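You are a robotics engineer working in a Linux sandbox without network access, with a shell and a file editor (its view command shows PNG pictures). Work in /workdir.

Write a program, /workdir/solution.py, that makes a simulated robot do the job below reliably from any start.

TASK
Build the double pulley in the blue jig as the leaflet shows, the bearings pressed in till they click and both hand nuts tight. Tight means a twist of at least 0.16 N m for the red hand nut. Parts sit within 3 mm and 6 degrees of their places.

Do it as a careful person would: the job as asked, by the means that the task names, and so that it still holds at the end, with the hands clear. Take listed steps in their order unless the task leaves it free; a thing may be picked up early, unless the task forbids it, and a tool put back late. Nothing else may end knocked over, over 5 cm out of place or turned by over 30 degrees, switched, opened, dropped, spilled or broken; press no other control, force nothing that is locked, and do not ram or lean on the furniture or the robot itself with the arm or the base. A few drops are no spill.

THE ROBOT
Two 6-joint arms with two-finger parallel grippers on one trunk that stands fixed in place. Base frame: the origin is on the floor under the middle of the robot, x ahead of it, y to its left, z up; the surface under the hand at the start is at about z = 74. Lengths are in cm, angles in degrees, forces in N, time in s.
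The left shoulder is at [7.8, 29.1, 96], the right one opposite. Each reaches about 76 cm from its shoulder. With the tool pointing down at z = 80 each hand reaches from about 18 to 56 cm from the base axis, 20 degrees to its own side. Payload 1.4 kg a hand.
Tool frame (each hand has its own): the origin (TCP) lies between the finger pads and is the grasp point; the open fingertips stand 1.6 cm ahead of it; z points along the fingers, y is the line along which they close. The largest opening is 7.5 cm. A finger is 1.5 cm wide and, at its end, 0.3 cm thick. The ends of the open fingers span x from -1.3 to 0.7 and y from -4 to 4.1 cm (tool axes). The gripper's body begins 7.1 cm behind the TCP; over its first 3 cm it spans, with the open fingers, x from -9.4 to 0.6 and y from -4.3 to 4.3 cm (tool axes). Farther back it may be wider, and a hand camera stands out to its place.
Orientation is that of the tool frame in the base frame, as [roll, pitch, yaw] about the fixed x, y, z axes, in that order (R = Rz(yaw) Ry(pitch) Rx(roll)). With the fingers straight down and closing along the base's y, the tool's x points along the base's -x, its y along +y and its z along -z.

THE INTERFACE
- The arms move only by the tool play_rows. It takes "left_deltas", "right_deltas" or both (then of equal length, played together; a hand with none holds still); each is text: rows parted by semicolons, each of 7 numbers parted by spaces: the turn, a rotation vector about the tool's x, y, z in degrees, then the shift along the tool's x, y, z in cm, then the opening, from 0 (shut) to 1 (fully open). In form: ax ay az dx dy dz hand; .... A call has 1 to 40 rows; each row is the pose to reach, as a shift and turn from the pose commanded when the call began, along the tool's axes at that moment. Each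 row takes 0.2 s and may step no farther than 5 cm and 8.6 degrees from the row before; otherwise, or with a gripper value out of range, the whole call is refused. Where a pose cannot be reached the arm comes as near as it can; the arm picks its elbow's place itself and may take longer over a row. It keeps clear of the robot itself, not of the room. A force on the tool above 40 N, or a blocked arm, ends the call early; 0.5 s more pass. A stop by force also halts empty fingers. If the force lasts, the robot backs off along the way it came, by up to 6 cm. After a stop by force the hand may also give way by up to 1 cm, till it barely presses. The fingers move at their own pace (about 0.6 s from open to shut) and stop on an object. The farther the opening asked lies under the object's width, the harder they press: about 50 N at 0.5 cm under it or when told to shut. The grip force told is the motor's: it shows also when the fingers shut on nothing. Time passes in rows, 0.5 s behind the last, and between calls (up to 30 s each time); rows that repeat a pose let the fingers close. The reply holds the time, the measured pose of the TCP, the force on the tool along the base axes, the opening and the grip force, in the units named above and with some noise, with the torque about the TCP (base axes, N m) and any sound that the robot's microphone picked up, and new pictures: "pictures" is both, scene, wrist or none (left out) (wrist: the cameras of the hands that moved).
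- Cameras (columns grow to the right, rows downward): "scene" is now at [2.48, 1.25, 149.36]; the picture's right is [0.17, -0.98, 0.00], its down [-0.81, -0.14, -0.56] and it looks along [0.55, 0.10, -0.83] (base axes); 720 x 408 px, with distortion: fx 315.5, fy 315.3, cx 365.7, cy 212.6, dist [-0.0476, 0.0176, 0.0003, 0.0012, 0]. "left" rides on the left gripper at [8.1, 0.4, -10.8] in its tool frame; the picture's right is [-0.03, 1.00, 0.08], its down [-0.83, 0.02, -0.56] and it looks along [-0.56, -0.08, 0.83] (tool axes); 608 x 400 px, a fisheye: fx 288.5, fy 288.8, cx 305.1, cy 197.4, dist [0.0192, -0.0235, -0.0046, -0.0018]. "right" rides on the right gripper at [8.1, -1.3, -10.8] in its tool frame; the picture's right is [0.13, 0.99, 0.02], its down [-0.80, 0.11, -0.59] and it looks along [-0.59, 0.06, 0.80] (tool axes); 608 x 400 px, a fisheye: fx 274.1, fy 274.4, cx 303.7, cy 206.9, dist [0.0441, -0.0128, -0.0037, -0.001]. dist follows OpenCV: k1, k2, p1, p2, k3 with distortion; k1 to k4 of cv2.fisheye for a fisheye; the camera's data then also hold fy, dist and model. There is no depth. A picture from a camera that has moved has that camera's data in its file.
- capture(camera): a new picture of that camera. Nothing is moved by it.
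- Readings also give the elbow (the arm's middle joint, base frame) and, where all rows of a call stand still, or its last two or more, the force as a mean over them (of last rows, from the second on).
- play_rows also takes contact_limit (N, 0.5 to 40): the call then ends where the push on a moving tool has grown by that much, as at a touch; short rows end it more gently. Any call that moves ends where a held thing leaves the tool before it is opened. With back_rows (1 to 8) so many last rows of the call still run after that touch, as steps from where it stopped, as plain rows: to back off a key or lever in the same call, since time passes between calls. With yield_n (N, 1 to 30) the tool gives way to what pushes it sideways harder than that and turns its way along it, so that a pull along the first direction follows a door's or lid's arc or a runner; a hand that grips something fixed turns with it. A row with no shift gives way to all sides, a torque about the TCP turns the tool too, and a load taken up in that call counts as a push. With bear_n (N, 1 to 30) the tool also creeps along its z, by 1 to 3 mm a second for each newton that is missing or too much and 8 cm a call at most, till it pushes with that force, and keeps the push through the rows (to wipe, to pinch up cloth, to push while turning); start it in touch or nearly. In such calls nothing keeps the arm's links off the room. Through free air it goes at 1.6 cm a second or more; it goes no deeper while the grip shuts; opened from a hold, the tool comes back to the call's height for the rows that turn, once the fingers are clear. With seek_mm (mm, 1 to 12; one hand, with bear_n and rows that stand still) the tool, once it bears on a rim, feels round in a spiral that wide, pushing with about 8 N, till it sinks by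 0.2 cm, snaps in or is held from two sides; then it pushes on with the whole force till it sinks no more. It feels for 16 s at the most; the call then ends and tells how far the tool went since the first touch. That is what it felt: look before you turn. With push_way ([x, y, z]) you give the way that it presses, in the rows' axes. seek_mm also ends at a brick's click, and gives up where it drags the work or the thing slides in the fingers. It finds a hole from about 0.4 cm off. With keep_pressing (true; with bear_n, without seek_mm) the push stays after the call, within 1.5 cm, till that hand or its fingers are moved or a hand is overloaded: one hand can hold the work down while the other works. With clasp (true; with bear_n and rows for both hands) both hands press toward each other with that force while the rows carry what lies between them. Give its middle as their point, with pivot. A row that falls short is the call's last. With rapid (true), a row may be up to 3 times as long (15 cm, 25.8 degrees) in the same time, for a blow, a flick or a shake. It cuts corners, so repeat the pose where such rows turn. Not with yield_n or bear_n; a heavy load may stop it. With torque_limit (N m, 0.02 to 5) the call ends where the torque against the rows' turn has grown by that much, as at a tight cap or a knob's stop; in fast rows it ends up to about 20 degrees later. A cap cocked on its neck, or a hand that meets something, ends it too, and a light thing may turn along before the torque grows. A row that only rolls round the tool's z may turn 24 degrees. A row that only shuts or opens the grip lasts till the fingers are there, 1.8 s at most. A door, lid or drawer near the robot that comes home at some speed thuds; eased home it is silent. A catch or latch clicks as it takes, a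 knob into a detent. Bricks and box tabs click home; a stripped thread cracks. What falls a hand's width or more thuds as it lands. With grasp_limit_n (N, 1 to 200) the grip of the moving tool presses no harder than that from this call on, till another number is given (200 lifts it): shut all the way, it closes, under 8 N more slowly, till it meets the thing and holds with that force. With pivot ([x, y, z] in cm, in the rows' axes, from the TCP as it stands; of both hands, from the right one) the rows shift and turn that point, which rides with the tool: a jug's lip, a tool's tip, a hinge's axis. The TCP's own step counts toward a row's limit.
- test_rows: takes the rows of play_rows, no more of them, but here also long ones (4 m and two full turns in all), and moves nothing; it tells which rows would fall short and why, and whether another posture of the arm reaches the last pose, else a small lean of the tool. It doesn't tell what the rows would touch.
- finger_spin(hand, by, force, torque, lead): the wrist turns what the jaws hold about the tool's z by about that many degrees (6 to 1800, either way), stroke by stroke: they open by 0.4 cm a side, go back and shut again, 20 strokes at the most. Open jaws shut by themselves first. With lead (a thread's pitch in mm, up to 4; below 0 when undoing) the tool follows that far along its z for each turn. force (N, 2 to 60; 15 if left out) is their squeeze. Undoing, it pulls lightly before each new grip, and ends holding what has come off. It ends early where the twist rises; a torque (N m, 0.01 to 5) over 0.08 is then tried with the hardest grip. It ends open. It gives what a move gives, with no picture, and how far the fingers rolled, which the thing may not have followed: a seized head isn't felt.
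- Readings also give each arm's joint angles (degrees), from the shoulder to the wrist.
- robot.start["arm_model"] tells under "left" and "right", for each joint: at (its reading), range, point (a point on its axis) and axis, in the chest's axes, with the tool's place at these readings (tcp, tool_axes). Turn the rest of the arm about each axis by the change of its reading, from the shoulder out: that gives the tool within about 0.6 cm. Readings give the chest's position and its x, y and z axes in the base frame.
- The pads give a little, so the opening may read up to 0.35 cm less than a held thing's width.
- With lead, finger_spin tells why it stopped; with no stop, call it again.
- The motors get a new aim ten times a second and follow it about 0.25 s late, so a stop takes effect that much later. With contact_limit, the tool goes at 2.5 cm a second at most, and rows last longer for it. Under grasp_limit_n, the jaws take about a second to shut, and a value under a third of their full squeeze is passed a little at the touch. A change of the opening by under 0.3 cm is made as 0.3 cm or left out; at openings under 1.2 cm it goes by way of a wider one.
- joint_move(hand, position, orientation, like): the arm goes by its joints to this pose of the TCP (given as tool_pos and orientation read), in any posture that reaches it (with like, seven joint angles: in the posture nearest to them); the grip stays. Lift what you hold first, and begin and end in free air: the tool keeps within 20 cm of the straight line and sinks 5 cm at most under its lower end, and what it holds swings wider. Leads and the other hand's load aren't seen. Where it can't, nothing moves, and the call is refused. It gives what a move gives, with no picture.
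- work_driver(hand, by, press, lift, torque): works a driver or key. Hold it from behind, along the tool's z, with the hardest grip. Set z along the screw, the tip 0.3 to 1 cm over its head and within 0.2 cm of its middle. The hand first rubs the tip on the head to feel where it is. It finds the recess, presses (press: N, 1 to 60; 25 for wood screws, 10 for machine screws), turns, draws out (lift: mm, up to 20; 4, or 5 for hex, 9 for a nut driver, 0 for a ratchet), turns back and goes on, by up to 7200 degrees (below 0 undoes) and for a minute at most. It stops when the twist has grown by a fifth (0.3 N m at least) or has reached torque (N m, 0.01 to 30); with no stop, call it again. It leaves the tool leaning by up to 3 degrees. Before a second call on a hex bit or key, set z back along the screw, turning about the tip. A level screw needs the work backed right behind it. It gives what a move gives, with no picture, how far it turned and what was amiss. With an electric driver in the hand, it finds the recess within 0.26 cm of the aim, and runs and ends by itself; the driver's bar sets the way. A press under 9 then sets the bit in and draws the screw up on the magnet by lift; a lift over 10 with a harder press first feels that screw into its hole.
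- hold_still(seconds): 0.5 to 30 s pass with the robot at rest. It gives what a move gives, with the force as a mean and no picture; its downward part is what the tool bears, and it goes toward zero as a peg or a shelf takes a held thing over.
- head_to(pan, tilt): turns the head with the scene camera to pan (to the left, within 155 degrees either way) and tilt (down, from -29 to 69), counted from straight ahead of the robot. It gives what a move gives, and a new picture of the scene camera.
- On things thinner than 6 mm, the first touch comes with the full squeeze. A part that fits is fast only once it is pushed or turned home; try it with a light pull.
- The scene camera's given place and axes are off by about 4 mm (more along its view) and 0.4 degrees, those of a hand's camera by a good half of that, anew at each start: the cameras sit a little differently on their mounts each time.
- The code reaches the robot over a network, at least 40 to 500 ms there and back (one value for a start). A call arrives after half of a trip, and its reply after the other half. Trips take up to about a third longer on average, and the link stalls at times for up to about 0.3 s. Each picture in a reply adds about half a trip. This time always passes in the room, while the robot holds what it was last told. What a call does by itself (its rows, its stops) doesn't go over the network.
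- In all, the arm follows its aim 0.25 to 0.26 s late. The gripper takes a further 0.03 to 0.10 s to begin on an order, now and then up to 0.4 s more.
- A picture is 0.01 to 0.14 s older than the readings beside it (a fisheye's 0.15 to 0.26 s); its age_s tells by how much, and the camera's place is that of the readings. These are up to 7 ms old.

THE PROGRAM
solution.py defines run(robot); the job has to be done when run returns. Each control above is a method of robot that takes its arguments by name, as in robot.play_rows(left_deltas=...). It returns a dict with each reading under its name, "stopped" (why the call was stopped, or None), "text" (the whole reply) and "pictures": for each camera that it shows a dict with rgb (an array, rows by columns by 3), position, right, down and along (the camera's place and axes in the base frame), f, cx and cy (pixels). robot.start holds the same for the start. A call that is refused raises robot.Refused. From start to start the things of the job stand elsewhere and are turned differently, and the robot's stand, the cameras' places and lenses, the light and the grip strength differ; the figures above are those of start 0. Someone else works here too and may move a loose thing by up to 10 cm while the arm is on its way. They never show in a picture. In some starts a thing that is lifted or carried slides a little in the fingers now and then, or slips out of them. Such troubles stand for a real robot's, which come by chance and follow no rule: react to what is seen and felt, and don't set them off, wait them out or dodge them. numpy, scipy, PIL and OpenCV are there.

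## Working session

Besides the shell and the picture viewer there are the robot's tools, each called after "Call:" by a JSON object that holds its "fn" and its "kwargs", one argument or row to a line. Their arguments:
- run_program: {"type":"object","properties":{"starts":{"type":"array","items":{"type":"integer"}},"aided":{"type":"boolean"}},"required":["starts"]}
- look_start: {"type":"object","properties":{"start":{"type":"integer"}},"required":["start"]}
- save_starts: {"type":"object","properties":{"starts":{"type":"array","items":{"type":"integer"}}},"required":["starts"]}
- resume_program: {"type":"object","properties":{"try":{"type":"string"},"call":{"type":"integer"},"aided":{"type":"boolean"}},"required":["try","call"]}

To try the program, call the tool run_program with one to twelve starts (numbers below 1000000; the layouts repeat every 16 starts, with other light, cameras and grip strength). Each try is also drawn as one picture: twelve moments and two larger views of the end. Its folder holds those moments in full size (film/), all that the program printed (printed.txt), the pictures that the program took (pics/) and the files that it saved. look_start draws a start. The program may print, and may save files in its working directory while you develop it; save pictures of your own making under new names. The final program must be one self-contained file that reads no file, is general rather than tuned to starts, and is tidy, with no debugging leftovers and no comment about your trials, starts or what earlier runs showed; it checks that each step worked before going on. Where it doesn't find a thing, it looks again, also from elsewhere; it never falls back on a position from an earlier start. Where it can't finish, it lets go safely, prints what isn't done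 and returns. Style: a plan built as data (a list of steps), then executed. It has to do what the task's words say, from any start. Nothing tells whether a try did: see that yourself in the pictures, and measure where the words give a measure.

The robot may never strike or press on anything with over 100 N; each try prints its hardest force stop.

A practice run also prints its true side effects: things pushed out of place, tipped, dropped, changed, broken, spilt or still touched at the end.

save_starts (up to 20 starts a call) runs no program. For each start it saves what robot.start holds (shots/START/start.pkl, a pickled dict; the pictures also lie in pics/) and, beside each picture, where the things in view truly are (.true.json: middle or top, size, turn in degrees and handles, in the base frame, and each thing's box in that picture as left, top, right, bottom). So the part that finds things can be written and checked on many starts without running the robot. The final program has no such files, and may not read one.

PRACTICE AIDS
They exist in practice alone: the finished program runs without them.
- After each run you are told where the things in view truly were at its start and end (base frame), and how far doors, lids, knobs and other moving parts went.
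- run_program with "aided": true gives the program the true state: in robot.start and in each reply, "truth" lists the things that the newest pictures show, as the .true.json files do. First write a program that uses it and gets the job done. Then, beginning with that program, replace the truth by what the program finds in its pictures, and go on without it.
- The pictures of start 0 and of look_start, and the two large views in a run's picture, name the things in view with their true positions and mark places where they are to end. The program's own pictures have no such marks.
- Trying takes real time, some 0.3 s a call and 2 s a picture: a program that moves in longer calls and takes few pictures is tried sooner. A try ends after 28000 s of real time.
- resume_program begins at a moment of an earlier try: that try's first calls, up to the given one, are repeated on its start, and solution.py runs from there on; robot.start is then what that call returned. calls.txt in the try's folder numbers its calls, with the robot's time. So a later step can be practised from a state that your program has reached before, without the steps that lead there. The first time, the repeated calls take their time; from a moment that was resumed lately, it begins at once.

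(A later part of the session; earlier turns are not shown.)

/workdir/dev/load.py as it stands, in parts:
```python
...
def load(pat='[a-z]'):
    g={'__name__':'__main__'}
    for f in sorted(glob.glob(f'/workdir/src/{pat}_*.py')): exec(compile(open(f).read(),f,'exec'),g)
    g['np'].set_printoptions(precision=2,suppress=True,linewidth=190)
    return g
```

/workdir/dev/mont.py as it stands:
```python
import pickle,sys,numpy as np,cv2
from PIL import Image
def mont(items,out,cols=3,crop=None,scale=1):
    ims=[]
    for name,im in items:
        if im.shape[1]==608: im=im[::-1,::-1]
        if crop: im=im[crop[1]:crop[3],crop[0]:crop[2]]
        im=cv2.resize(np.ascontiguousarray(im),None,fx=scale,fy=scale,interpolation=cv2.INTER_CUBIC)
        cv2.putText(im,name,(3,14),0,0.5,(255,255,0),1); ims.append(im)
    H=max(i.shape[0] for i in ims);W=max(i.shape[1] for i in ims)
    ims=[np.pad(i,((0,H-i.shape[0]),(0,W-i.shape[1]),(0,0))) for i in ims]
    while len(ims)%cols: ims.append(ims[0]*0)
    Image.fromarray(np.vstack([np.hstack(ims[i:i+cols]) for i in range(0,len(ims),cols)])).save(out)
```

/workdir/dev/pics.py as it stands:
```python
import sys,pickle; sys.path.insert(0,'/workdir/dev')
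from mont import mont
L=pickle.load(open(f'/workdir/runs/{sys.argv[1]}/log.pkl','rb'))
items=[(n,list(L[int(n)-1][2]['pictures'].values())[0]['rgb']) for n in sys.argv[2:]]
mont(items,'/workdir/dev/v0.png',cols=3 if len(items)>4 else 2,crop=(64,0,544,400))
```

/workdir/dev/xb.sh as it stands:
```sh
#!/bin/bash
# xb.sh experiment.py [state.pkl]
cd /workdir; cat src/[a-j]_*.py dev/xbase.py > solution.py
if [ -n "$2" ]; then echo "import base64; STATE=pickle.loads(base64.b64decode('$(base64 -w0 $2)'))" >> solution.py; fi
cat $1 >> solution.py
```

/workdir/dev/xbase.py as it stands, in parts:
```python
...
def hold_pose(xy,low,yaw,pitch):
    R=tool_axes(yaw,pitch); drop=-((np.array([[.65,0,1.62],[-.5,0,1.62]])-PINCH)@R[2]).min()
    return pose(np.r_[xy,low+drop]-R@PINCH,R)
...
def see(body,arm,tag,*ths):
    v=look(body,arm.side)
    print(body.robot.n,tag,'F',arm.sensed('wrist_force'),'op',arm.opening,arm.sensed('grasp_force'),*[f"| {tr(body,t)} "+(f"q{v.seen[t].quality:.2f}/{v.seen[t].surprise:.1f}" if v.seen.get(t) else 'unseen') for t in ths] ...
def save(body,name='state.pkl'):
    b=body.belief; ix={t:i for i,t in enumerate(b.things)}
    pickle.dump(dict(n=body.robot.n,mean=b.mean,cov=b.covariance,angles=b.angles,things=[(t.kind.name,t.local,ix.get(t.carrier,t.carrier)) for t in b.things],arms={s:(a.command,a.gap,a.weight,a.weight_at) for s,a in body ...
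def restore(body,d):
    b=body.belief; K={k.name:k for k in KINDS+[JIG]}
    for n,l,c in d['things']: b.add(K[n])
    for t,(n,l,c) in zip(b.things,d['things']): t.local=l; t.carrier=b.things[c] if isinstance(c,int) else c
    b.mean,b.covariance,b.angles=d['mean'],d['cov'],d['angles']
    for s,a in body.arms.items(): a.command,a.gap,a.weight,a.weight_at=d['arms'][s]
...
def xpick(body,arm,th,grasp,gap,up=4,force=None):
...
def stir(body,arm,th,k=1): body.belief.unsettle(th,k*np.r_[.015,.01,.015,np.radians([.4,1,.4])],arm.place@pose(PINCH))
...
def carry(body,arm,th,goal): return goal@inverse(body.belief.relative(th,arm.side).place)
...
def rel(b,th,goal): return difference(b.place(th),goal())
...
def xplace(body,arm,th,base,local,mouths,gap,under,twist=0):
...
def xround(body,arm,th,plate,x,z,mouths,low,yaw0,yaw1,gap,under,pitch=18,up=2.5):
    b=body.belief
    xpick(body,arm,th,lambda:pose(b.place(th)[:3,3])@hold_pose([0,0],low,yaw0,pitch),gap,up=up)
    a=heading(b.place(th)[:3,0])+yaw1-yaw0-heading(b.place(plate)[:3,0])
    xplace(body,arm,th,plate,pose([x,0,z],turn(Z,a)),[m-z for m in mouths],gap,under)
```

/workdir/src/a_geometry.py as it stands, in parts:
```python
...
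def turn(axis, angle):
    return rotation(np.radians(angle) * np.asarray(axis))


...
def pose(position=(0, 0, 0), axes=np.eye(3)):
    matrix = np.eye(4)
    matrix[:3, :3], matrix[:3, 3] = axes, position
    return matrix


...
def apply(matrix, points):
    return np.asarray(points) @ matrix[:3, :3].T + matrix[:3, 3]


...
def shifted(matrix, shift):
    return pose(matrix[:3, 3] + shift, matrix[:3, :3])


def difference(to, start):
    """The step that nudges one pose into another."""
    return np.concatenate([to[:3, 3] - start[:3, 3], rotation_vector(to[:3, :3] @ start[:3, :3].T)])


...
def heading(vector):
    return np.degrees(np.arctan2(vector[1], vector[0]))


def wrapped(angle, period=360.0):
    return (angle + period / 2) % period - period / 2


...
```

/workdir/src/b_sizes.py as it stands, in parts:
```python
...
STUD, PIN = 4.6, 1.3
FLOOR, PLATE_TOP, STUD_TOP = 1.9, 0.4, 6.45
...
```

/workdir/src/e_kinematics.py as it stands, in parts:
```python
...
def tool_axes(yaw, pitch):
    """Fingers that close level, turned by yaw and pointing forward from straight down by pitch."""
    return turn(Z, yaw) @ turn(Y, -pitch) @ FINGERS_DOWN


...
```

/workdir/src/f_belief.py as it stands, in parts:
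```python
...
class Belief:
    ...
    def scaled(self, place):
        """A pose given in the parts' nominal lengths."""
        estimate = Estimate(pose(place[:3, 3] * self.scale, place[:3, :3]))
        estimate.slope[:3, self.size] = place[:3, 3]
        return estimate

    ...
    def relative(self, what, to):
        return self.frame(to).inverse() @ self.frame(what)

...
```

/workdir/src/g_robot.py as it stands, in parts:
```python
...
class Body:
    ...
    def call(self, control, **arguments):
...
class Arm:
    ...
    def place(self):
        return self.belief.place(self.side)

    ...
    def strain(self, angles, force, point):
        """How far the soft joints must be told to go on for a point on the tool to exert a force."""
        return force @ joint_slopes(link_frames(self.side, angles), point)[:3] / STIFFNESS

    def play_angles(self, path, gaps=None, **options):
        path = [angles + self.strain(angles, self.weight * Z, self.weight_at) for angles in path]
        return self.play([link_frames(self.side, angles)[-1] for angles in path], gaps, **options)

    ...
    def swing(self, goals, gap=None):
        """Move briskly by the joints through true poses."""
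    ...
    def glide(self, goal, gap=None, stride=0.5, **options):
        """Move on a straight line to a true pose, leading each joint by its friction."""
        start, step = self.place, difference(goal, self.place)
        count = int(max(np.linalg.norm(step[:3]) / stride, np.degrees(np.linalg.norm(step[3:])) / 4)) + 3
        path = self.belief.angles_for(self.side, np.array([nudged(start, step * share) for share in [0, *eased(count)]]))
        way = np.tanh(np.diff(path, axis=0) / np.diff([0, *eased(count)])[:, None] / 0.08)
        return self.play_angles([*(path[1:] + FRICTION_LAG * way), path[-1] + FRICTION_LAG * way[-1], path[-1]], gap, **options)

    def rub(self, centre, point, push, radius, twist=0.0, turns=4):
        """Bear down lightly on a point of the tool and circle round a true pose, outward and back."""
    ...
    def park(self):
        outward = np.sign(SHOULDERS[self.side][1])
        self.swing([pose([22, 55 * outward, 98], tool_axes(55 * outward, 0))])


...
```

```bash
cd /workdir && sed -e 's/ F \[[^]]*\]//' -e 's/| studded plate.*//' runs/016_start6/printed.txt | head -95 | cut -c1-150; python3 dev/pics.py 016_start6 16 18 74 86 96 119
```

```text
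2 over op 3.97 0.1 | guard [33.49 27.48 75.31] y-29.5 t0.0 true [33.5, 27.5, 75.3] y-29 t0 q0.86/0.6
4 near op 3.97 0.1 | guard [33.48 27.48 75.31] y-29.3 t0.0 true [33.5, 27.5, 75.3] y-29 t0 q0.84/1.1
6 down op 3.97 0.0 | guard [33.48 27.48 75.31] y-29.3 t0.0 true [33.5, 27.5, 75.3] y-29 t0 q0.83/0.7
   err [-0.16 -0.06 -0.04] [-0.18  0.23 -0.03]
8 down op 3.97 0.1 | guard [33.48 27.48 75.31] y-29.3 t0.0 true [33.5, 27.5, 75.3] y-29 t0 q0.82/0.8
   err [ 0.01  0.04 -0.06] [ 0.22  0.02  0.01]
10 shut op 1.26 57.4 | guard [33.46 27.48 75.31] y-29.7 t0.4 true [33.4, 27.5, 75.3] y-29 t0 q0.76/1.2
   lift err [ 0.07 -0.02  0.03 -0.19  0.06  0.09] per N [ 0.00 -0.19 -0.16 -0.14  0.00 -0.02]
12 lifted op 1.26 57.2 | guard [33.49 27.48 80.32] y-29.9 t0.5 true [33.5, 27.5, 80.2] y-29 t0 q0.78/0.6
   in hand [ 0.82 -0.04  4.19]
14 above op 1.26 57.0 | guard [45.91  4.73 82.09] y-87.8 t0.3 true [45.9, 4.7, 82.1] y-87 t1 q0.84/1.2 
16  hover op 1.26 56.7 | guard [45.46  4.53 79.77] y-88.9 t0.1 true [45.5, 4.5, 79.8] y-88 t1 q0.82/1.0
      [-0.18 -0.12  0.56] [ 0.09 -0.01 -0.07]
18  landed op 1.26 56.5 | guard [45.57  4.68 78.85] y-88.8 t0.1 true [45.6, 4.6, 78.8] y-88 t1 q0.84/0.7
      [-0.05  0.02 -0.37]
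20 down op 1.26 57.0 | guard [45.50  4.67 77.67] y-88.9 t0.0 true [45.5, 4.6, 77.6] y-88 t1 q0.82/1.0
      [-0.11  0.00  0.04]
22 released op 2.96 0.2 | guard [45.49  4.69 77.65] y-88.8 t0.5 true [45.5, 4.6, 77.6] y-89 t0 q0.87/0.9
      [-0.13  0.01  0.02]
24 left op 2.96 0.1 | guard [45.52  4.69 77.64] y-88.7 t0.4 true [45.5, 4.6, 77.6] y-89 t0 q0.90/1.2 
      [-0.10  0.01  0.01]
saved s1.pkl at call 25
27 over op 3.46 0.0 | bush [46.65 24.79 74.34] y-55.3 t0.0 true [46.6, 24.8, 74.3] y-55 t0 q0.68/2.3
29 near op 3.46 0.1 | bush [46.65 24.79 74.34] y-55.2 t0.0 true [46.6, 24.8, 74.3] y-55 t0 q0.68/1.7
31 down op 3.46 0.1 | bush [46.64 24.79 74.34] y-55.2 t0.0 true [46.6, 24.8, 74.3] y-55 t0 q0.68/1.4
   err [ 0.03 -0.02  0.04] [ 0.01 -0.20 -0.17]
33 shut op 1.62 57.3 | bush [46.65 24.78 74.34] y-55.4 t0.2 true [46.6, 24.7, 74.3] y-55 t0 q0.61/0.5
   lift err [-0.11  0.18  0.00 -0.27  0.02 -0.01] per N [ 0.00 -0.28 -0.19 -0.29  0.03 -0.01]
35 lifted op 1.62 56.9 | bush [46.72 24.75 79.20] y-53.8 t0.9 true [46.7, 24.7, 79.2] y-55 t0 q0.61/3.3
   in hand [ 0.49  0.08  2.66]
37 above op 1.62 56.9 | bush [45.45  9.21 85.31] y-63.1 t0.3 true [45.4, 9.1, 85.3] y-66 t1 q0.63/2.7 
39  hover op 1.62 56.7 | bush [45.37  8.95 82.86] y-63.4 t0.3 true [45.3, 8.9, 82.8] y-66 t1 q0.54/1.5
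      [-0.15 -0.14  0.35] [ 0.04  0.45  0.55]
41  landed op 1.62 57.2 | bush [45.47  9.22 81.98] y-64.2 t0.1 true [45.4, 9.1, 81.9] y-67 t1 q0.53/3.0
      [-0.03  0.13 -0.53]
43 down op 1.62 56.8 | bush [45.44  9.07 76.70] y-64.2 t0.5 true [45.4, 9.1, 76.7] y-67 t1 q0.47/1.8
      [-0.05 -0.00  0.06]
45 released op 3.52 0.0 | bush [45.39  9.06 76.66] y-64.2 t1.2 true [45.4, 9.1, 76.6] y-67 t0 q0.59/1.1
      [-0.08 -0.00  0.02]
47 left op 3.52 0.0 | bush [45.41  9.06 76.65] y-64.2 t1.1 true [45.4, 9.1, 76.6] y-67 t0 q0.75/0.9 
      [-0.07 -0.01  0.01]
49 over op 3.52 0.0 | bush [31.62 13.56 74.34] y45.0 t0.0 true [31.6, 13.5, 74.3] y45 t0 q0.67/1.3
51 near op 3.52 0.1 | bush [31.61 13.56 74.34] y44.8 t0.0 true [31.6, 13.5, 74.3] y45 t0 q0.69/1.1
53 down op 3.52 0.1 | bush [31.61 13.56 74.34] y44.5 t0.0 true [31.6, 13.5, 74.3] y45 t0 q0.59/0.9
   err [-0.00  0.09 -0.01] [ 0.13 -0.02  0.28]
55 shut op 1.53 56.9 | bush [31.67 13.65 74.34] y44.3 t0.4 true [31.7, 13.6, 74.3] y40 t0 q0.59/1.1
   lift err [-0.03 -0.11 -0.04  0.08 -0.14 -0.12] per N [ 0.00 -0.21 -0.17 -0.29  0.02 -0.01]
57 lifted op 1.53 57.3 | bush [31.74 13.64 79.39] y44.0 t0.3 true [31.7, 13.6, 79.3] y40 t0 q0.66/0.9
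   in hand [ 0.27 -0.01  2.65]
59 above op 1.53 56.7 | bush [45.68  0.19 85.46] y54.2 t0.7 true [45.7, 0.2, 85.4] y50 t0 q0.63/1.1 
61  hover op 1.53 56.7 | bush [45.51  0.18 83.20] y53.7 t0.2 true [45.5, 0.2, 83.2] y50 t0 q0.59/1.5
      [-0.15 -0.01  0.68] [ 0.23  0.10 -0.31]
63  landed op 1.53 56.6 | bush [45.62  0.22 82.22] y54.2 t0.3 true [45.6, 0.2, 82.2] y50 t0 q0.60/0.4
      [-0.04  0.03 -0.30]
65 down op 1.53 56.9 | bush [45.69  0.17 76.68] y54.2 t0.3 true [45.7, 0.2, 76.7] y50 t0 q0.46/1.6
      [ 0.05 -0.02  0.03]
67 released op 3.53 0.0 | bush [45.68  0.15 76.67] y53.7 t1.1 true [45.7, 0.1, 76.6] y50 t0 q0.57/0.9
      [ 0.06 -0.04  0.01]
69 left op 3.53 0.2 | bush [45.69  0.14 76.66] y53.9 t1.1 true [45.7, 0.1, 76.6] y50 t0 q0.68/0.7 
      [ 0.07 -0.05  0.01]
saved s2.pkl at call 70
72 over op 7.5 0.1 | wheel [37.92 35.98 74.37] y-4.2 t0.0 true [37.9, 35.9, 74.3] y-4 t0 q0.74/1.9
74 near op 7.5 0.0 | wheel [37.92 35.99 74.37] y-4.1 t0.0 true [37.9, 35.9, 74.3] y-4 t0 q0.78/0.9
76 down op 7.5 0.0 | wheel [37.92 35.99 74.37] y-4.1 t0.0 true [37.9, 35.9, 74.3] y-4 t0 q0.72/1.3
   err [-0.12 -0.01 -0.13] [-0.04  0.33  0.23]
78 shut op 6.69 57.2 | wheel [37.94 35.98 74.37] y-4.6 t0.2 true [37.9, 35.9, 74.3] y-4 t0 q0.69/1.2
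   lift err [-0.13 -0.10  0.16 -0.38 -0.14 -0.05] per N [ 0.00 -0.22 -0.17 -0.28  0.04 -0.00]
80 lifted op 6.69 57.0 | wheel [38.01 35.98 79.40] y-4.7 t0.4 true [38.0, 35.9, 79.3] y-4 t0 q0.71/1.0
   in hand [ 0.07 -0.01  1.98]
82 above op 6.69 56.7 | wheel [45.65  9.25 85.45] y-59.3 t0.7 true [45.6, 9.2, 85.4] y-59 t1 q0.66/0.8 
84  hover op 6.69 56.9 | wheel [45.31  8.98 83.09] y-60.1 t0.5 true [45.3, 9.0, 83.0] y-59 t0 q0.68/3.2
      [-0.13 -0.14  0.55] [ 0.10 -0.22 -0.45]
86  landed op 6.69 56.4 | wheel [45.43  9.09 82.21] y-59.6 t0.2 true [45.5, 9.0, 82.2] y-59 t0 q0.64/4.5
      [-0.01 -0.03 -0.33]
88  hover op 6.69 56.6 | wheel [45.54  9.23 79.30] y-59.8 t0.4 true [45.4, 9.1, 79.2] y-59 t0 q0.56/5.8
      [ 0.09  0.10  0.59] [ 0.01 -0.09  0.01]
90  landed op 6.69 57.1 | wheel [45.34  9.14 78.22] y-59.9 t0.1 true [45.3, 9.1, 78.1] y-59 t0 q0.53/4.0
      [-0.12  0.01 -0.49]
92 down op 6.69 57.2 | wheel [45.45  9.14 77.54] y-60.0 t0.3 true [45.4, 9.1, 77.5] y-59 t0 q0.49/1.3
      [-0.01  0.02  0.19]
94 released op 7.5 0.2 | wheel [45.47  9.13 77.48] y-60.0 t0.3 true [45.4, 9.1, 77.4] y-59 t0 q0.51/0.5
      [-0.00  0.01  0.13]
96 left op 7.5 0.0 | wheel [45.46  9.14 77.48] y-60.1 t0.2 true [45.4, 9.1, 77.4] y-59 t0 q0.63/0.9 
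      [-0.02  0.02  0.14]
saved s3.pkl at call 97
99 over op 4.0 0.1 | bearing [30.87  8.66 73.79] y-105.3 t0.0 true [30.9, 8.7, 73.7] y-105 t0 q0.91/0.9
101 near op 4.0 0.1 | bearing [30.87  8.66 73.79] y-105.2 t0.0 true [30.9, 8.7, 73.7] y-105 t0 q0.77/0.7
103 down op 4.0 0.1 | bearing [30.87  8.66 73.79] y-105.3 t0.0 true [30.9, 8.7, 73.7] y-105 t0 q0.65/1.2
   err [ 0.01  0.17 -0.09] [-0.02  0.27  0.37]
105 down op 4.0 0.1 | bearing [30.87  8.66 73.79] y-105.3 t0.0 true [30.9, 8.7, 73.7] y-105 t0 q0.64/0.9
   err [-0.16 -0.05 -0.11] [ 0.27 -0.04 -0.45]
107 down op 4.0 0.2 | bearing [30.87  8.67 73.79] y-105.4 t0.0 true [30.9, 8.7, 73.7] y-105 t0 q0.64/0.8
   err [ 0.14 -0.08  0.09] [-0.15 -0.17 -0.16]
109 shut op 2.36 57.6 | bearing [30.97  8.77 73.78] y-104.9 t0.2 true [31.0, 8.8, 73.7] y-105 t0 q0.65/1.2
   lift err [-0.07 -0.06  0.12 -0.25  0.01  0.03] per N [ 0.00 -0.22 -0.17 -0.29  0.02 -0.01]
```

```bash
cd /workdir && cat >> dev/xbase.py <<'EOF'
TIP=np.array([.65,0,1.62])
def xpress(body,arm,th,plate,x,yaw,pitch):
    b=body.belief; R=tool_axes(yaw,pitch)
    G=lambda z:pose(apply(b.place(th),Z*b.scale)+Z*z-R@(TIP-[.15,0,0]),R)
    top=G(0); top[2,3]=86
    arm.swing([top],2.5); see(body,arm,'p-over',th)
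    arm.glide(G(.7),stride=.7); see(body,arm,'p-near',th)
    arm.glide(G(0),1.4,stride=.15); see(body,arm,'p-on',th); print(difference(arm.place,G(0))[:3])
    q=arm.angles; last=0
    for f in (4,8,12,16,20,24,28):
        st=arm.play_angles([q+arm.strain(q,-Z*k,TIP) for k in np.linspace(last,f,4)[1:]]); last=f
        see(body,arm,f'push {f}',th); print('     ',difference(arm.place,G(0))[:3],arm.angles-q,b.relative(th,plate).place[:3,3]/b.scale)
        if st or 'click' in body.reply['text']: print(body.reply['text']); break
    arm.play_angles([q+arm.strain(q,-Z*k,TIP) for k in np.linspace(0 if st else last,0,8)[1:]]); see(body,arm,'eased',th)
    arm.glide(top,2.5,stride=1); see(body,arm,'p-left',th); print(b.relative(th,plate).place[:3,3]/b.scale)
EOF
cat > dev/x2.py <<'EOF'
def experiment(body):
    restore(body,STATE); b=body.belief; arm=body.arms['left']; right=body.arms['right']
    plate,guard,cover,bush,wheel,spacer,bush2,wheel2,spacer2,bearing,nut,bearing2,nut2,jig=b.things
    xpress(body,arm,bearing2,plate,-STUD,-25,10)
    xround(body,arm,spacer,plate,-STUD,3.55,[STUD_TOP],.3,-15,-25,3.5,[plate])
    arm.park(); body.call('hold_still',seconds=.5); save(body,'s5.pkl')
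    xround(body,right,wheel2,plate,STUD,1.2,[STUD_TOP,2.55],.3,20,55,7.5,[plate],pitch=22)
    right.park()
    xround(body,arm,bearing,plate,STUD,3.2,[STUD_TOP],.3,-20,-30,4,[plate,wheel2],pitch=22,up=4)
    xpress(body,arm,bearing,plate,STUD,-35,15)
    arm.park()
    xround(body,right,spacer2,plate,STUD,3.55,[STUD_TOP],.3,30,30,3.5,[plate])
    body.call('hold_still',seconds=.5); save(body,'s6.pkl')
    xpick(body,right,cover,lambda:b.place(cover)@hold_pose([-1,0],.05,180,-5),6,up=3) if 0 else 0
EOF
dev/xb.sh dev/x2.py runs/016_start6/s4.pkl; tail -3 runs/016_start6/calls.txt | cut -c1-150; head -3 runs/016_start6/calls.txt | cut -c1-150
```

```text
152 289.4 s play_rows
153 289.8 s capture
154 291.6 s hold_still
1 4.5 s play_rows
2 11.2 s play_rows
3 12.6 s head_to
```

Call:
{"fn": "resume_program", "kwargs": {
  "try": "016_start6",
  "call": 154,
  "aided": true
}}

```text
start 6: the program ran to its end; ended at 570 s after 148 calls; force stops 0; side effects: none; picture: runs/017_start6/film.png
truly, at the start (base frame, cm): studded side plate middle [54.4, 37.4, 76.4], turned -11.0 degrees; orange cable guard middle [33.5, 27.5, 75.3], turned -29.0 degrees; drilled side plate middle [51.9, -21.8, 74.6], turned -65.0 degrees; brass bush middle [46.6, 24.8, 74.3], turned -55.0 degrees; black pulley wheel middle [37.9, 35.9, 74.3], turned -4.0 degrees; white spacer middle [45.1, 19.1, 73.7], turned 48.0 degrees; brass bush middle [31.6, 13.5, 74.3], turned 45.0 degrees; black pulley wheel middle [39.2, -21.2, 74.3], turned 107.0 degrees; white spacer middle [36.8, -9.8, 73.7], turned -110.0 degrees; ball bearing middle [53.0, 8.4, 73.7], turned -149.0 degrees; red hand nut middle [32.4, -31.1, 74.4], turned -173.0 degrees; ball bearing middle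 [30.9, 8.7, 73.7], turned -105.0 degrees; red hand nut middle [33.0, 0.2, 74.4], turned 67.0 degrees; plate rest middle [52.2, -22.1, 73.8], turned -92.0 degrees
truly, at the end (base frame, cm): studded side plate middle [45.5, 4.6, 78.3], turned -89.0 degrees; orange cable guard middle [45.5, 4.7, 77.6], turned -89.0 degrees; drilled side plate middle [51.9, -21.8, 74.6], turned -65.0 degrees; black pulley wheel middle [45.4, 9.1, 77.4], turned -59.0 degrees; white spacer middle [45.4, 9.1, 79.2], turned 37.0 degrees; black pulley wheel middle [45.5, 0.2, 77.4], turned 142.0 degrees; white spacer middle [45.6, 0.1, 79.2], turned -110.0 degrees; ball bearing middle [45.5, 0.2, 78.2], turned -159.0 degrees; red hand nut middle [32.4, -31.1, 74.4], turned -173.0 degrees; ball bearing middle [45.4, 9.1, 78.2], turned -89.0 degrees; red hand nut middle [33.0, 0.2, 74.4], turned 67.0 degrees; plate rest middle [52.2, -22.1, 73.8], turned -92.0 degrees; leaflet middle [72.0, 3.9, 86.0], turned -99.0 degrees; yellow weight plate middle [31.6, 85.9, 76.9], turned 1.0 degrees; red weight plate middle [31.5, 90.3, 78.8], turned 1.0 degrees
0.17 -0.25] [-0.11  0.75  0.69 -0.12 -0.32 -0.04] [ 4.69  0.05  2.64]
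119 push 28 F [-0.30 -0.70 24.50] op 1.39 0.1 | bearing [45.60  0.11 78.28] y-157.9 t0.5 true [45.5, 0.2, 78.2] y-159 t0 q0.07/1.7
      [-0.22  0.20 -0.42] [-0.15  0.84  0.88 -0.20 -0.29  0.01] [ 4.69  0.05  2.64]
121 eased F [ 2.80 -2.60  0.10] op 1.38 0.0 | bearing [45.60  0.11 78.28] y-157.9 t0.5 true [45.5, 0.2, 78.2] y-159 t0 q0.70/5.8
123 p-left F [ 1.80 -1.50  1.20] op 2.48 0.0 | bearing [45.56  0.14 78.32] y-158.1 t0.7 true [45.5, 0.2, 78.2] y-159 t0 q0.75/3.8
[ 4.65  0.00  2.68]
127 over F [ 0.60  0.30  0.30] op 3.5 0.0 | spacer [36.73 -9.75 73.79] y-108.3 t0.0 true [36.8, -9.8, 73.7] y-110 t0 q0.76/0.4
129 near F [ 1.00  0.20  0.50] op 3.5 0.0 | spacer [36.73 -9.75 73.79] y-108.3 t0.0 true [36.8, -9.8, 73.7] y-110 t0 q0.70/1.7
131 down F [ 2.60  1.30 -1.10] op 3.5 0.1 | spacer [36.73 -9.75 73.79] y-108.3 t0.0 true [36.8, -9.8, 73.7] y-110 t0 q0.43/1.0
   err [-0.14 -0.05 -0.14] [-0.19  0.26 -0.15]
133 shut F [ 0.60 -0.10 -0.50] op 1.71 57.4 | spacer [36.73 -9.75 73.79] y-108.3 t0.0 true [36.8, -9.8, 73.7] y-111 t0 q0.43/1.7
   lift err [-0.06  0.15 -0.26  0.20 -0.13 -0.06] per N [ 0.00 -0.25 -0.16 -0.10 -0.02  0.00]
135 lifted F [ 0.20 -0.10  0.40] op 1.71 57.5 | spacer [36.75 -9.65 78.81] y-108.0 t0.1 true [36.8, -9.7, 78.7] y-111 t0 q0.43/1.6
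   in hand [ 0.00  0.03  1.99]
137 above F [-4.80 -3.00 -0.90] op 1.7 57.1 | spacer [45.53  0.17 84.67] y-108.4 t1.3 true [45.5, 0.1, 84.6] y-110 t1 q0.54/1.1 | studded plate [45.48  4.66 78.36] y-89.1 t0.3 true [45.5, 4.7, 78.3] y-89 t0 q0.46/2.1
139  hover F [ 3.40  0.70 -0.50] op 1.7 56.9 | spacer [45.48  0.16 82.72] y-108.2 t0.6 true [45.5, 0.1, 82.6] y-110 t1 q0.49/3.6
      [-0.12 -0.09  0.74] [-0.48  0.04 -0.34]
141  landed F [-0.80  0.20 -0.20] op 1.7 57.0 | spacer [45.52  0.19 81.43] y-107.8 t0.5 true [45.6, 0.1, 81.3] y-110 t1 q0.50/1.7
      [-0.09 -0.06 -0.56]
143 down F [-1.60 -1.00  0.40] op 1.7 56.9 | spacer [45.52  0.15 79.32] y-108.0 t0.6 true [45.6, 0.1, 79.2] y-110 t1 q0.55/0.7
      [-0.09 -0.11  0.15]
145 released F [-0.20  0.80  0.30] op 3.5 0.1 | spacer [45.54  0.12 79.30] y-108.5 t2.1 true [45.6, 0.1, 79.2] y-110 t0 q0.63/1.5
      [-0.06 -0.13  0.13]
147 left F [ 0.20  0.50 -0.10] op 3.5 0.1 | spacer [45.57  0.14 79.27] y-108.3 t2.5 true [45.6, 0.1, 79.2] y-110 t0 q0.62/1.0 | studded plate [45.53  4.71 78.35] y-89.0 t0.3 true [45.5, 4.6, 78.3] y-89 t0 q0.60/1.8
      [-0.02 -0.10  0.11]
saved s6.pkl at call 148
```

```bash
cd /workdir && sed -e 's/| studded plate.*//' runs/017_start6/printed.txt | grep -v "^left_\|^right_\|^chest\|^head" | cut -c1-170 | awk 'NR<=26 || /push|>>|landed|rubbed/' ; python3 dev/pics.py 017_start6 4 8 119 123 133 147
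```

```text
2 p-over F [-2.40 -0.30  0.00] op 2.45 0.1 | bearing [45.45  9.12 78.35] y-90.3 t0.2 true [45.4, 9.1, 78.3] y-89 t0 q0.75/0.6
4 p-near F [ 0.90  0.20  0.60] op 2.45 0.1 | bearing [45.47  9.12 78.33] y-90.3 t0.1 true [45.4, 9.1, 78.3] y-89 t0 q0.67/0.7
6 p-on F [-1.30 -0.50  0.80] op 1.35 0.0 | bearing [45.48  9.11 78.32] y-90.2 t0.3 true [45.4, 9.1, 78.3] y-89 t0 q0.63/0.6
[-0.12  0.09  0.14]
8 push 4 F [-2.40  1.80  2.50] op 1.35 0.1 | bearing [45.48  9.11 78.30] y-90.1 t0.4 true [45.4, 9.1, 78.3] y-89 t0 q0.63/0.9
      [-0.12  0.12  0.08] [ 0.10  0.12  0.10 -0.13  0.13  0.10] [-4.58  0.03  2.69]
10 push 8 F [ 2.30 -0.50  6.60] op 1.35 0.1 | bearing [45.48  9.11 78.30] y-90.1 t0.4 true [45.4, 9.1, 78.3] y-89 t0 q0.58/1.6
      [-0.06  0.15  0.14] [ 0.13  0.27 -0.07  0.01  0.04  0.12] [-4.58  0.03  2.68]
12 push 12 F [ 4.40 -1.70 11.00] op 1.35 0.1 | bearing [45.48  9.11 78.29] y-90.2 t0.4 true [45.4, 9.1, 78.3] y-89 t1 q0.61/2.9
      [-0.08  0.15  0.09] [ 0.10  0.35  0.07 -0.11 -0.06  0.09] [-4.58  0.04  2.67]
14 push 16 F [ 1.10 -0.50 13.30] op 1.35 0.1 | bearing [45.48  9.11 78.28] y-90.2 t0.2 true [45.4, 9.1, 78.3] y-89 t3 q0.58/3.9
      [-0.12  0.10  0.04] [ 0.01  0.60 -0.02 -0.07 -0.14  0.10] [-4.58  0.04  2.66]
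   >> 15 play_rows None ['heard: snap']
16 push 20 F [ 2.50 -0.70 20.70] op 1.36 0.2 | bearing [45.47  9.12 78.27] y-90.2 t0.2 true [45.4, 9.1, 78.2] y-89 t0 q0.62/3.5
      [-0.11  0.04 -0.03] [-0.02  0.85 -0.08 -0.16 -0.04  0.06] [-4.59  0.04  2.65]
18 push 24 F [ 1.90 -1.10 20.50] op 1.36 0.5 | bearing [45.47  9.12 78.26] y-90.2 t0.2 true [45.4, 9.1, 78.2] y-89 t0 q0.62/3.7
      [-0.13  0.05 -0.03] [-0.25  0.73  0.53 -0.54 -0.23  0.04] [-4.59  0.03  2.65]
20 push 28 F [-0.20  1.00 24.10] op 1.36 0.5 | bearing [45.47  9.12 78.26] y-90.2 t0.3 true [45.4, 9.1, 78.2] y-89 t0 q0.56/4.1
      [-0.16 -0.04 -0.00] [-0.32  0.89  0.51 -0.37 -0.23 -0.04] [-4.59  0.03  2.64]
22 eased F [ 0.20  0.00 -0.40] op 1.36 0.6 | bearing [45.47  9.12 78.26] y-90.2 t0.3 true [45.4, 9.1, 78.2] y-89 t0 q0.06/0.6
24 p-left F [-2.60  1.50 -0.50] op 2.46 0.0 | bearing [45.45  9.13 78.28] y-90.3 t0.4 true [45.4, 9.1, 78.2] y-89 t0 q0.73/2.0
[-4.60  0.01  2.66]
26 over F [ 0.10  0.30  0.60] op 3.46 0.0 | spacer [45.07 19.16 73.79] y46.8 t0.0 true [45.1, 19.1, 73.7] y48 t0 q0.87/1.2
28 near F [ 4.80 -0.60 -1.20] op 3.46 0.1 | spacer [45.07 19.16 73.79] y46.9 t0.0 true [45.1, 19.1, 73.7] y48 t0 q0.84/1.4
30 down F [-3.80  2.00 -0.20] op 3.46 0.0 | spacer [45.07 19.16 73.79] y46.9 t0.0 true [45.1, 19.1, 73.7] y48 t0 q0.68/1.7
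   err [ 0.01 -0.04  0.05] [ 0.08  0.03 -0.20]
40  landed F [-1.20  0.30 -1.00] op 1.67 57.5 | spacer [45.37  9.11 81.45] y37.7 t0.2 true [45.4, 9.1, 81.4] y38 t2 q0.52/0.6
66  landed F [ 2.00  1.20 -1.80] op 6.7 56.8 | wheel [45.37  0.14 81.99] y144.3 t0.6 true [45.4, 0.1, 81.9] y142 t1 q0.62/2.3
70  landed F [ 0.90  0.50 -0.20] op 6.7 57.0 | wheel [45.53  0.18 78.14] y144.8 t0.4 true [45.6, 0.1, 78.0] y143 t1 q0.50/1.3
93  landed F [-0.20  0.00 -0.50] op 2.38 57.0 | bearing [45.57  0.15 81.62] y-159.1 t0.7 true [45.6, 0.1, 81.6] y-159 t1 q0.66/0.7
107 push 4 F [ 4.90 -3.70  3.20] op 1.39 0.3 | bearing [45.59  0.12 78.33] y-158.1 t0.8 true [45.6, 0.2, 78.3] y-159 t0 q0.61/2.0
109 push 8 F [-1.60  1.50  8.70] op 1.39 0.1 | bearing [45.59  0.11 78.31] y-158.0 t0.6 true [45.5, 0.2, 78.3] y-159 t0 q0.60/3.2
111 push 12 F [-0.10  1.00 11.80] op 1.39 0.5 | bearing [45.60  0.11 78.30] y-158.0 t0.5 true [45.5, 0.2, 78.3] y-159 t0 q0.60/3.9
113 push 16 F [ 1.70 -1.30 13.20] op 1.39 0.3 | bearing [45.60  0.11 78.28] y-157.9 t0.5 true [45.5, 0.2, 78.3] y-159 t0 q0.58/2.8
   >> 114 play_rows None ['heard: snap']
115 push 20 F [ 0.80 -1.10 17.90] op 1.39 0.1 | bearing [45.60  0.11 78.28] y-157.9 t0.5 true [45.5, 0.2, 78.2] y-159 t0 q0.61/4.5
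117 push 24 F [ 2.20 -1.30 20.80] op 1.39 0.3 | bearing [45.60  0.11 78.28] y-157.9 t0.5 true [45.5, 0.2, 78.2] y-159 t0 q0.08/1.6
119 push 28 F [-0.30 -0.70 24.50] op 1.39 0.1 | bearing [45.60  0.11 78.28] y-157.9 t0.5 true [45.5, 0.2, 78.2] y-159 t0 q0.07/1.7
141  landed F [-0.80  0.20 -0.20] op 1.7 57.0 | spacer [45.52  0.19 81.43] y-107.8 t0.5 true [45.6, 0.1, 81.3] y-110 t1 q0.50/1.7
```

View /workdir/dev/v0.png

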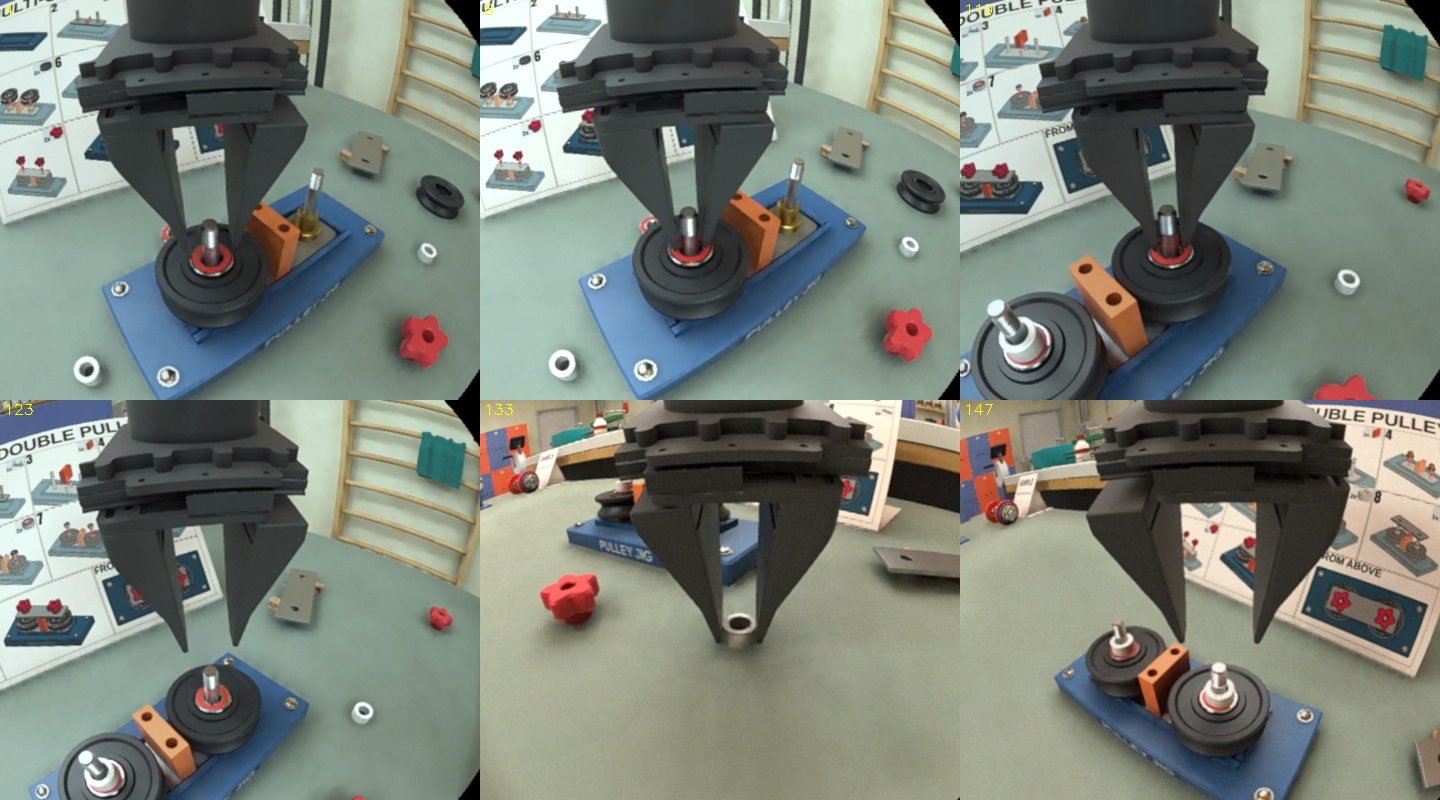

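```bash
cd /workdir && cat dev/layouts.py | head -30; cat dev/lay2.py | head -30; cat dev/load.py; ls shots/0 shots/0/*; python3 - <<'EOF'
import json,glob,numpy as np
for l in range(16):
    T={}
    for f in glob.glob(f'shots/{l}/**/*.true.json',recursive=True)+glob.glob(f'shots/{l+16}/**/*.true.json',recursive=True):
        d=json.load(open(f)); d=d if isinstance(d,list) else d['things']
        for t in d: T[t['name']]=t
    c,r=T.get('drilled side plate'),T.get('plate rest')
    if c and r:
        a=np.radians(c['yaw']); R=np.array([[np.cos(a),np.sin(a)],[-np.sin(a),np.cos(a)]])
        print(l,c['centre'][:2],c['yaw'],c['size'],r['size'],'skew',(r['yaw']-c['yaw']+90)%180-90,(R@(np.array(r['centre'])-c['centre'])[:2]).round(1))
EOF
```

```text
import json,pickle,numpy as np
from PIL import Image
ims=[]
for s in range(16):
    t=json.load(open(f'shots/{s}/pics/000_scene.true.json'))
    d=pickle.load(open(f'shots/{s}/start.pkl','rb'))
    print('---',s,d['left_tool_pos'],d['right_tool_pos'],d['head pan, tilt'],d['chest position'])
    for th in sorted(t['things'],key=lambda a:a['name']):
        print('  ',th['name'].ljust(20),th['centre'],th['size'],th['yaw'],th['tilt'],th['foot_top_z'], {k:v for k,v in th.items() if k not in('name','centre','size','yaw','tilt','foot_top_z','box')})
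    ims.append(d['pictures']['scene']['rgb'])
for k in range(4):
    a=np.vstack([np.hstack(ims[4*k:4*k+2]),np.hstack(ims[4*k+2:4*k+4])])
    Image.fromarray(a).save(f'dev/sc{k}.png')
import json,pickle,numpy as np
from PIL import Image
for s in (3,19,35,51,67,1003,10,26):
    t=json.load(open(f'shots/{s}/pics/000_scene.true.json'))
    print('---',s, ' | '.join(f"{th['name'][:6]} {th['centre']} {th['yaw']:.0f} {th['tilt']} {th['size'][0]}" for th in t['things'][:13]))
print()
for s in range(32):
    t=json.load(open(f'shots/{s}/pics/000_scene.true.json'))
    o=[]
    for th in t['things'][:13]:
        c=np.array(th['centre'][:2]); d=min(np.hypot(*(c-[6,30])),np.hypot(*(c-[6,-30])))
        if d>54: o.append(f"{th['name'][:8]} {d:.0f}")
        if th['tilt']!=0: o.append('TILT '+th['name'])
    print(s,t['things'][0]['size'],o)
import os; os.environ["OMP_NUM_THREADS"]=os.environ["OPENBLAS_NUM_THREADS"]="1"
import glob,sys,pickle,json
sys.path.insert(0,'/workdir/dev')
def load(pat='[a-z]'):
    g={'__name__':'__main__'}
    for f in sorted(glob.glob(f'/workdir/src/{pat}_*.py')): exec(compile(open(f).read(),f,'exec'),g)
    g['np'].set_printoptions(precision=2,suppress=True,linewidth=190)
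    return g
shots/0/start.pkl

shots/0:
pics
start.pkl

shots/0/pics:
000_left.json
000_left.png
000_left.true.json
000_right.json
000_right.png
000_right.true.json
000_scene.json
000_scene.png
000_scene.true.json
0 [48.9, -11.9] 107.0 [13.8, 4.3, 0.4] [10.4, 3.7, 1.2] skew 3.0 [0.3 0.5]
2 [58.3, -20.5] -59.0 [13.8, 4.3, 0.4] [10.7, 3.8, 1.1] skew -17.0 [-0.2  0.2]
4 [44.6, -58.3] 61.0 [13.8, 4.3, 0.4] [9.8, 3.5, 1.3] skew 20.0 [-0.3  0.3]
5 [50.6, -37.9] 116.0 [13.1, 4.1, 0.4] [9.4, 3.4, 1.1] skew -11.0 [-0.6 -0.1]
6 [51.9, -21.8] -65.0 [13.6, 4.3, 0.4] [10.0, 3.6, 1.2] skew -27.0 [0.5 0.1]
7 [56.0, -21.6] 129.0 [13.6, 4.3, 0.4] [9.5, 3.4, 1.1] skew 4.0 [-0.2 -0.4]
8 [60.1, -16.7] 82.0 [12.9, 4.1, 0.4] [9.3, 3.3, 1.2] skew 25.0 [-0.5  0.1]
9 [52.3, -17.6] 67.0 [13.8, 4.3, 0.4] [10.1, 3.6, 1.3] skew -9.0 [ 0.2 -0.5]
10 [52.0, -45.6] -43.0 [13.5, 4.2, 0.4] [10.6, 3.8, 1.2] skew -36.0 [-0.3 -0.4]
11 [54.7, -36.1] 88.0 [13.1, 4.1, 0.4] [9.4, 3.4, 1.2] skew 25.0 [0.5 0.2]
12 [58.6, -27.5] 86.0 [13.1, 4.1, 0.4] [9.6, 3.5, 1.2] skew -11.0 [0.4 0.3]
13 [64.1, -8.1] 35.0 [13.9, 4.4, 0.4] [10.5, 3.8, 1.1] skew 23.0 [-0.2 -0.6]
15 [63.2, -16.5] 132.0 [13.1, 4.1, 0.4] [10.5, 3.8, 1.2] skew 0.0 [ 0.2 -0.3]
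```

```bash
cd /workdir && cat > dev/x2.py <<'EOF'
def experiment(body):
    restore(body,STATE); b=body.belief; left=body.arms['left']; right=body.arms['right']
    plate,guard,cover,bush,wheel,spacer,bush2,wheel2,spacer2,bearing,nut,bearing2,nut2,jig=b.things
    xpick(body,right,cover,lambda:b.place(cover)@hold_pose([0,0],.05,0,5),5.5,up=2)
    xplace(body,right,cover,plate,pose(Z*4.65,turn(Z,180)),[STUD_TOP-4.65],5.5,[plate],2)
    right.park(); body.call('hold_still',seconds=.5); save(body,'s7.pkl')
    arm=left; th=nut2
    yaw=wrapped(-45-heading(b.place(th)[:3,0]),72)+0; yaw=72*round((-45-heading(b.place(th)[:3,0]))/72)
    xpick(body,arm,th,lambda:b.place(th)@hold_pose([0,0],1.1,yaw,12),6,up=2.5)
    a=-35-yaw-heading(b.place(plate)[:3,0])
    goal=lambda:b.place(plate)@b.scaled(pose([-STUD,0,STUD_TOP],turn(Z,a))).place
    G=lambda z:carry(body,arm,th,shifted(goal(),Z*z))
    arm.swing([shifted(arm.place,Z*7),G(2.5)]); stir(body,arm,th); see(body,arm,'above',th,plate)
    arm.glide(G(.6)); see(body,arm,'hover',th); print('     ',rel(b,th,goal)[:3])
    body.call('hold_still',seconds=.5); save(body,'s8.pkl')
    arm.glide(G(-.5),stride=.15); see(body,arm,'landed',th); print('     ',rel(b,th,goal)[:3])
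    arm.rub(G(0),arm.weight_at,1.5,.3); see(body,arm,'rubbed',th); print('     ',rel(b,th,goal)[:3])
    body.call('hold_still',seconds=.5); save(body,'s9.pkl')
EOF
dev/xb.sh dev/x2.py runs/017_start6/s6.pkl; tail -1 runs/017_start6/calls.txt | cut -c1-150
```

```text
302 570.1 s hold_still
```

Call:
{"fn": "resume_program", "kwargs": {
  "try": "017_start6",
  "call": 302,
  "aided": true
}}

```text
start 6: the program crashed; ended at 598 s after 15 calls; force stops 0; side effects: pb upper is still touched; picture: runs/018_start6/film.png
truly, at the start (base frame, cm): studded side plate middle [54.4, 37.4, 76.4], turned -11.0 degrees; orange cable guard middle [33.5, 27.5, 75.3], turned -29.0 degrees; drilled side plate middle [51.9, -21.8, 74.6], turned -65.0 degrees; brass bush middle [46.6, 24.8, 74.3], turned -55.0 degrees; black pulley wheel middle [37.9, 35.9, 74.3], turned -4.0 degrees; white spacer middle [45.1, 19.1, 73.7], turned 48.0 degrees; brass bush middle [31.6, 13.5, 74.3], turned 45.0 degrees; black pulley wheel middle [39.2, -21.2, 74.3], turned 107.0 degrees; white spacer middle [36.8, -9.8, 73.7], turned -110.0 degrees; ball bearing middle [53.0, 8.4, 73.7], turned -149.0 degrees; red hand nut middle [32.4, -31.1, 74.4], turned -173.0 degrees; ball bearing middle [30.9, 8.7, 73.7], turned -105.0 degrees; red hand nut middle [33.0, 0.2, 74.4], turned 67.0 degrees; plate rest middle [52.2, -22.1, 73.8], turned -92.0 degrees
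truly, at the end (base frame, cm): studded side plate middle [45.5, 4.6, 78.3], turned -89.0 degrees; orange cable guard middle [45.5, 4.7, 77.6], turned -89.0 degrees; drilled side plate middle [47.8, -10.2, 87.0], turned 12.0 degrees; black pulley wheel middle [45.4, 9.1, 77.4], turned -59.0 degrees; white spacer middle [45.4, 9.1, 79.2], turned 37.0 degrees; brass bush middle [45.6, 0.2, 76.6], turned 49.0 degrees; black pulley wheel middle [45.5, 0.2, 77.4], turned 142.0 degrees; white spacer middle [45.6, 0.1, 79.2], turned -110.0 degrees; ball bearing middle [45.5, 0.2, 78.2], turned -159.0 degrees; red hand nut middle [32.4, -31.1, 74.4], turned -173.0 degrees; ball bearing middle [45.4, 9.1, 78.2], turned -89.0 degrees; red hand nut middle [33.0, 0.2, 74.4], turned 67.0 degrees; plate rest middle [52.2, -22.1, 73.8], turned -92.0 degrees; leaflet middle [72.0, 3.9, 86.0], turned -99.0 degrees; yellow weight plate middle [31.6, 85.9, 76.9], turned 1.0 degrees
tudded plate [45.53  4.71 78.35] y-89.0 t0.3 true [45.5, 4.6, 78.3] y-89 t0 q0.32/0.8
Traceback (most recent call last):
  File "solution.py", line 712, in call
    self.reply = getattr(self.robot, control)(**arguments)
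                 ~~~~~~~~~~~~~~~~~~~~~~~~~~~~^^^^^^^^^^^^^
  File "solution.py", line 890, in f
    r=getattr(s.r,name)(**kw); s.log.append((name,kw,r)); s.n+=1
Refused: row 1 steps farther than a row can; nothing moved

The above exception was the direct cause of the following exception:

Traceback (most recent call last):
  File "solution.py", line 947, in run
    try: experiment(body)
         ~~~~~~~~~~^^^^^^
  File "solution.py", line 995, in experiment
    xplace(body,right,cover,plate,pose(Z*4.65,turn(Z,180)),[STUD_TOP-4.65],5.5,[plate],2)
    ~~~~~~^^^^^^^^^^^^^^^^^^^^^^^^^^^^^^^^^^^^^^^^^^^^^^^^^^^^^^^^^^^^^^^^^^^^^^^^^^^^^^^
  File "solution.py", line 966, in xplace
    for m in mouths: xenter(body,arm,th,goal,m*b.scale,under,twist)
                     ~~~~~~^^^^^^^^^^^^^^^^^^^^^^^^^^^^^^^^^^^^^^^^
  File "solution.py", line 953, in xenter
    arm.glide(G(.6));
    ~~~~~~~~~^^^^^^^
  File "solution.py", line 789, in glide
    return self.play_angles([*(path[1:] + FRICTION_LAG * way), path[-1] + FRICTION_LAG * way[-1], path[-1]], gap, **options)
           ~~~~~~~~~~~~~~~~^^^^^^^^^^^^^^^^^^^^^^^^^^^^^^^^^^^^^^^^^^^^^^^^^^^^^^^^^^^^^^^^^^^^^^^^^^^^^^^^^^^^^^^^^^^^^^^^^
  File "solution.py", line 766, in play_angles
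    return self.play([link_frames(self.side, angles)[-1] for angles in path], gaps, **options)
           ~~~~~~~~~^^^^^^^^^^^^^^^^^^^^^^^^^^^^^^^^^^^^^^^^^^^^^^^^^^^^^^^^^^^^^^^^^^^^^^^^^^
  File "solution.py", line 754, in play
    stopped = self.body.call("play_rows", **{f"{self.side}_deltas": text}, **options)["stopped"]
              ~~~~~~~~~~~~~~^^^^^^^^^^^^^^^^^^^^^^^^^^^^^^^^^^^^^^^^^^^^^^^^^^^^^^^^^
  File "solution.py", line 714, in call
    raise Setback(f"the robot refused {control}: {refusal}") from refusal
<run_path>.Setback: the robot refused play_rows: row 1 steps farther than a row can; nothing moved
```

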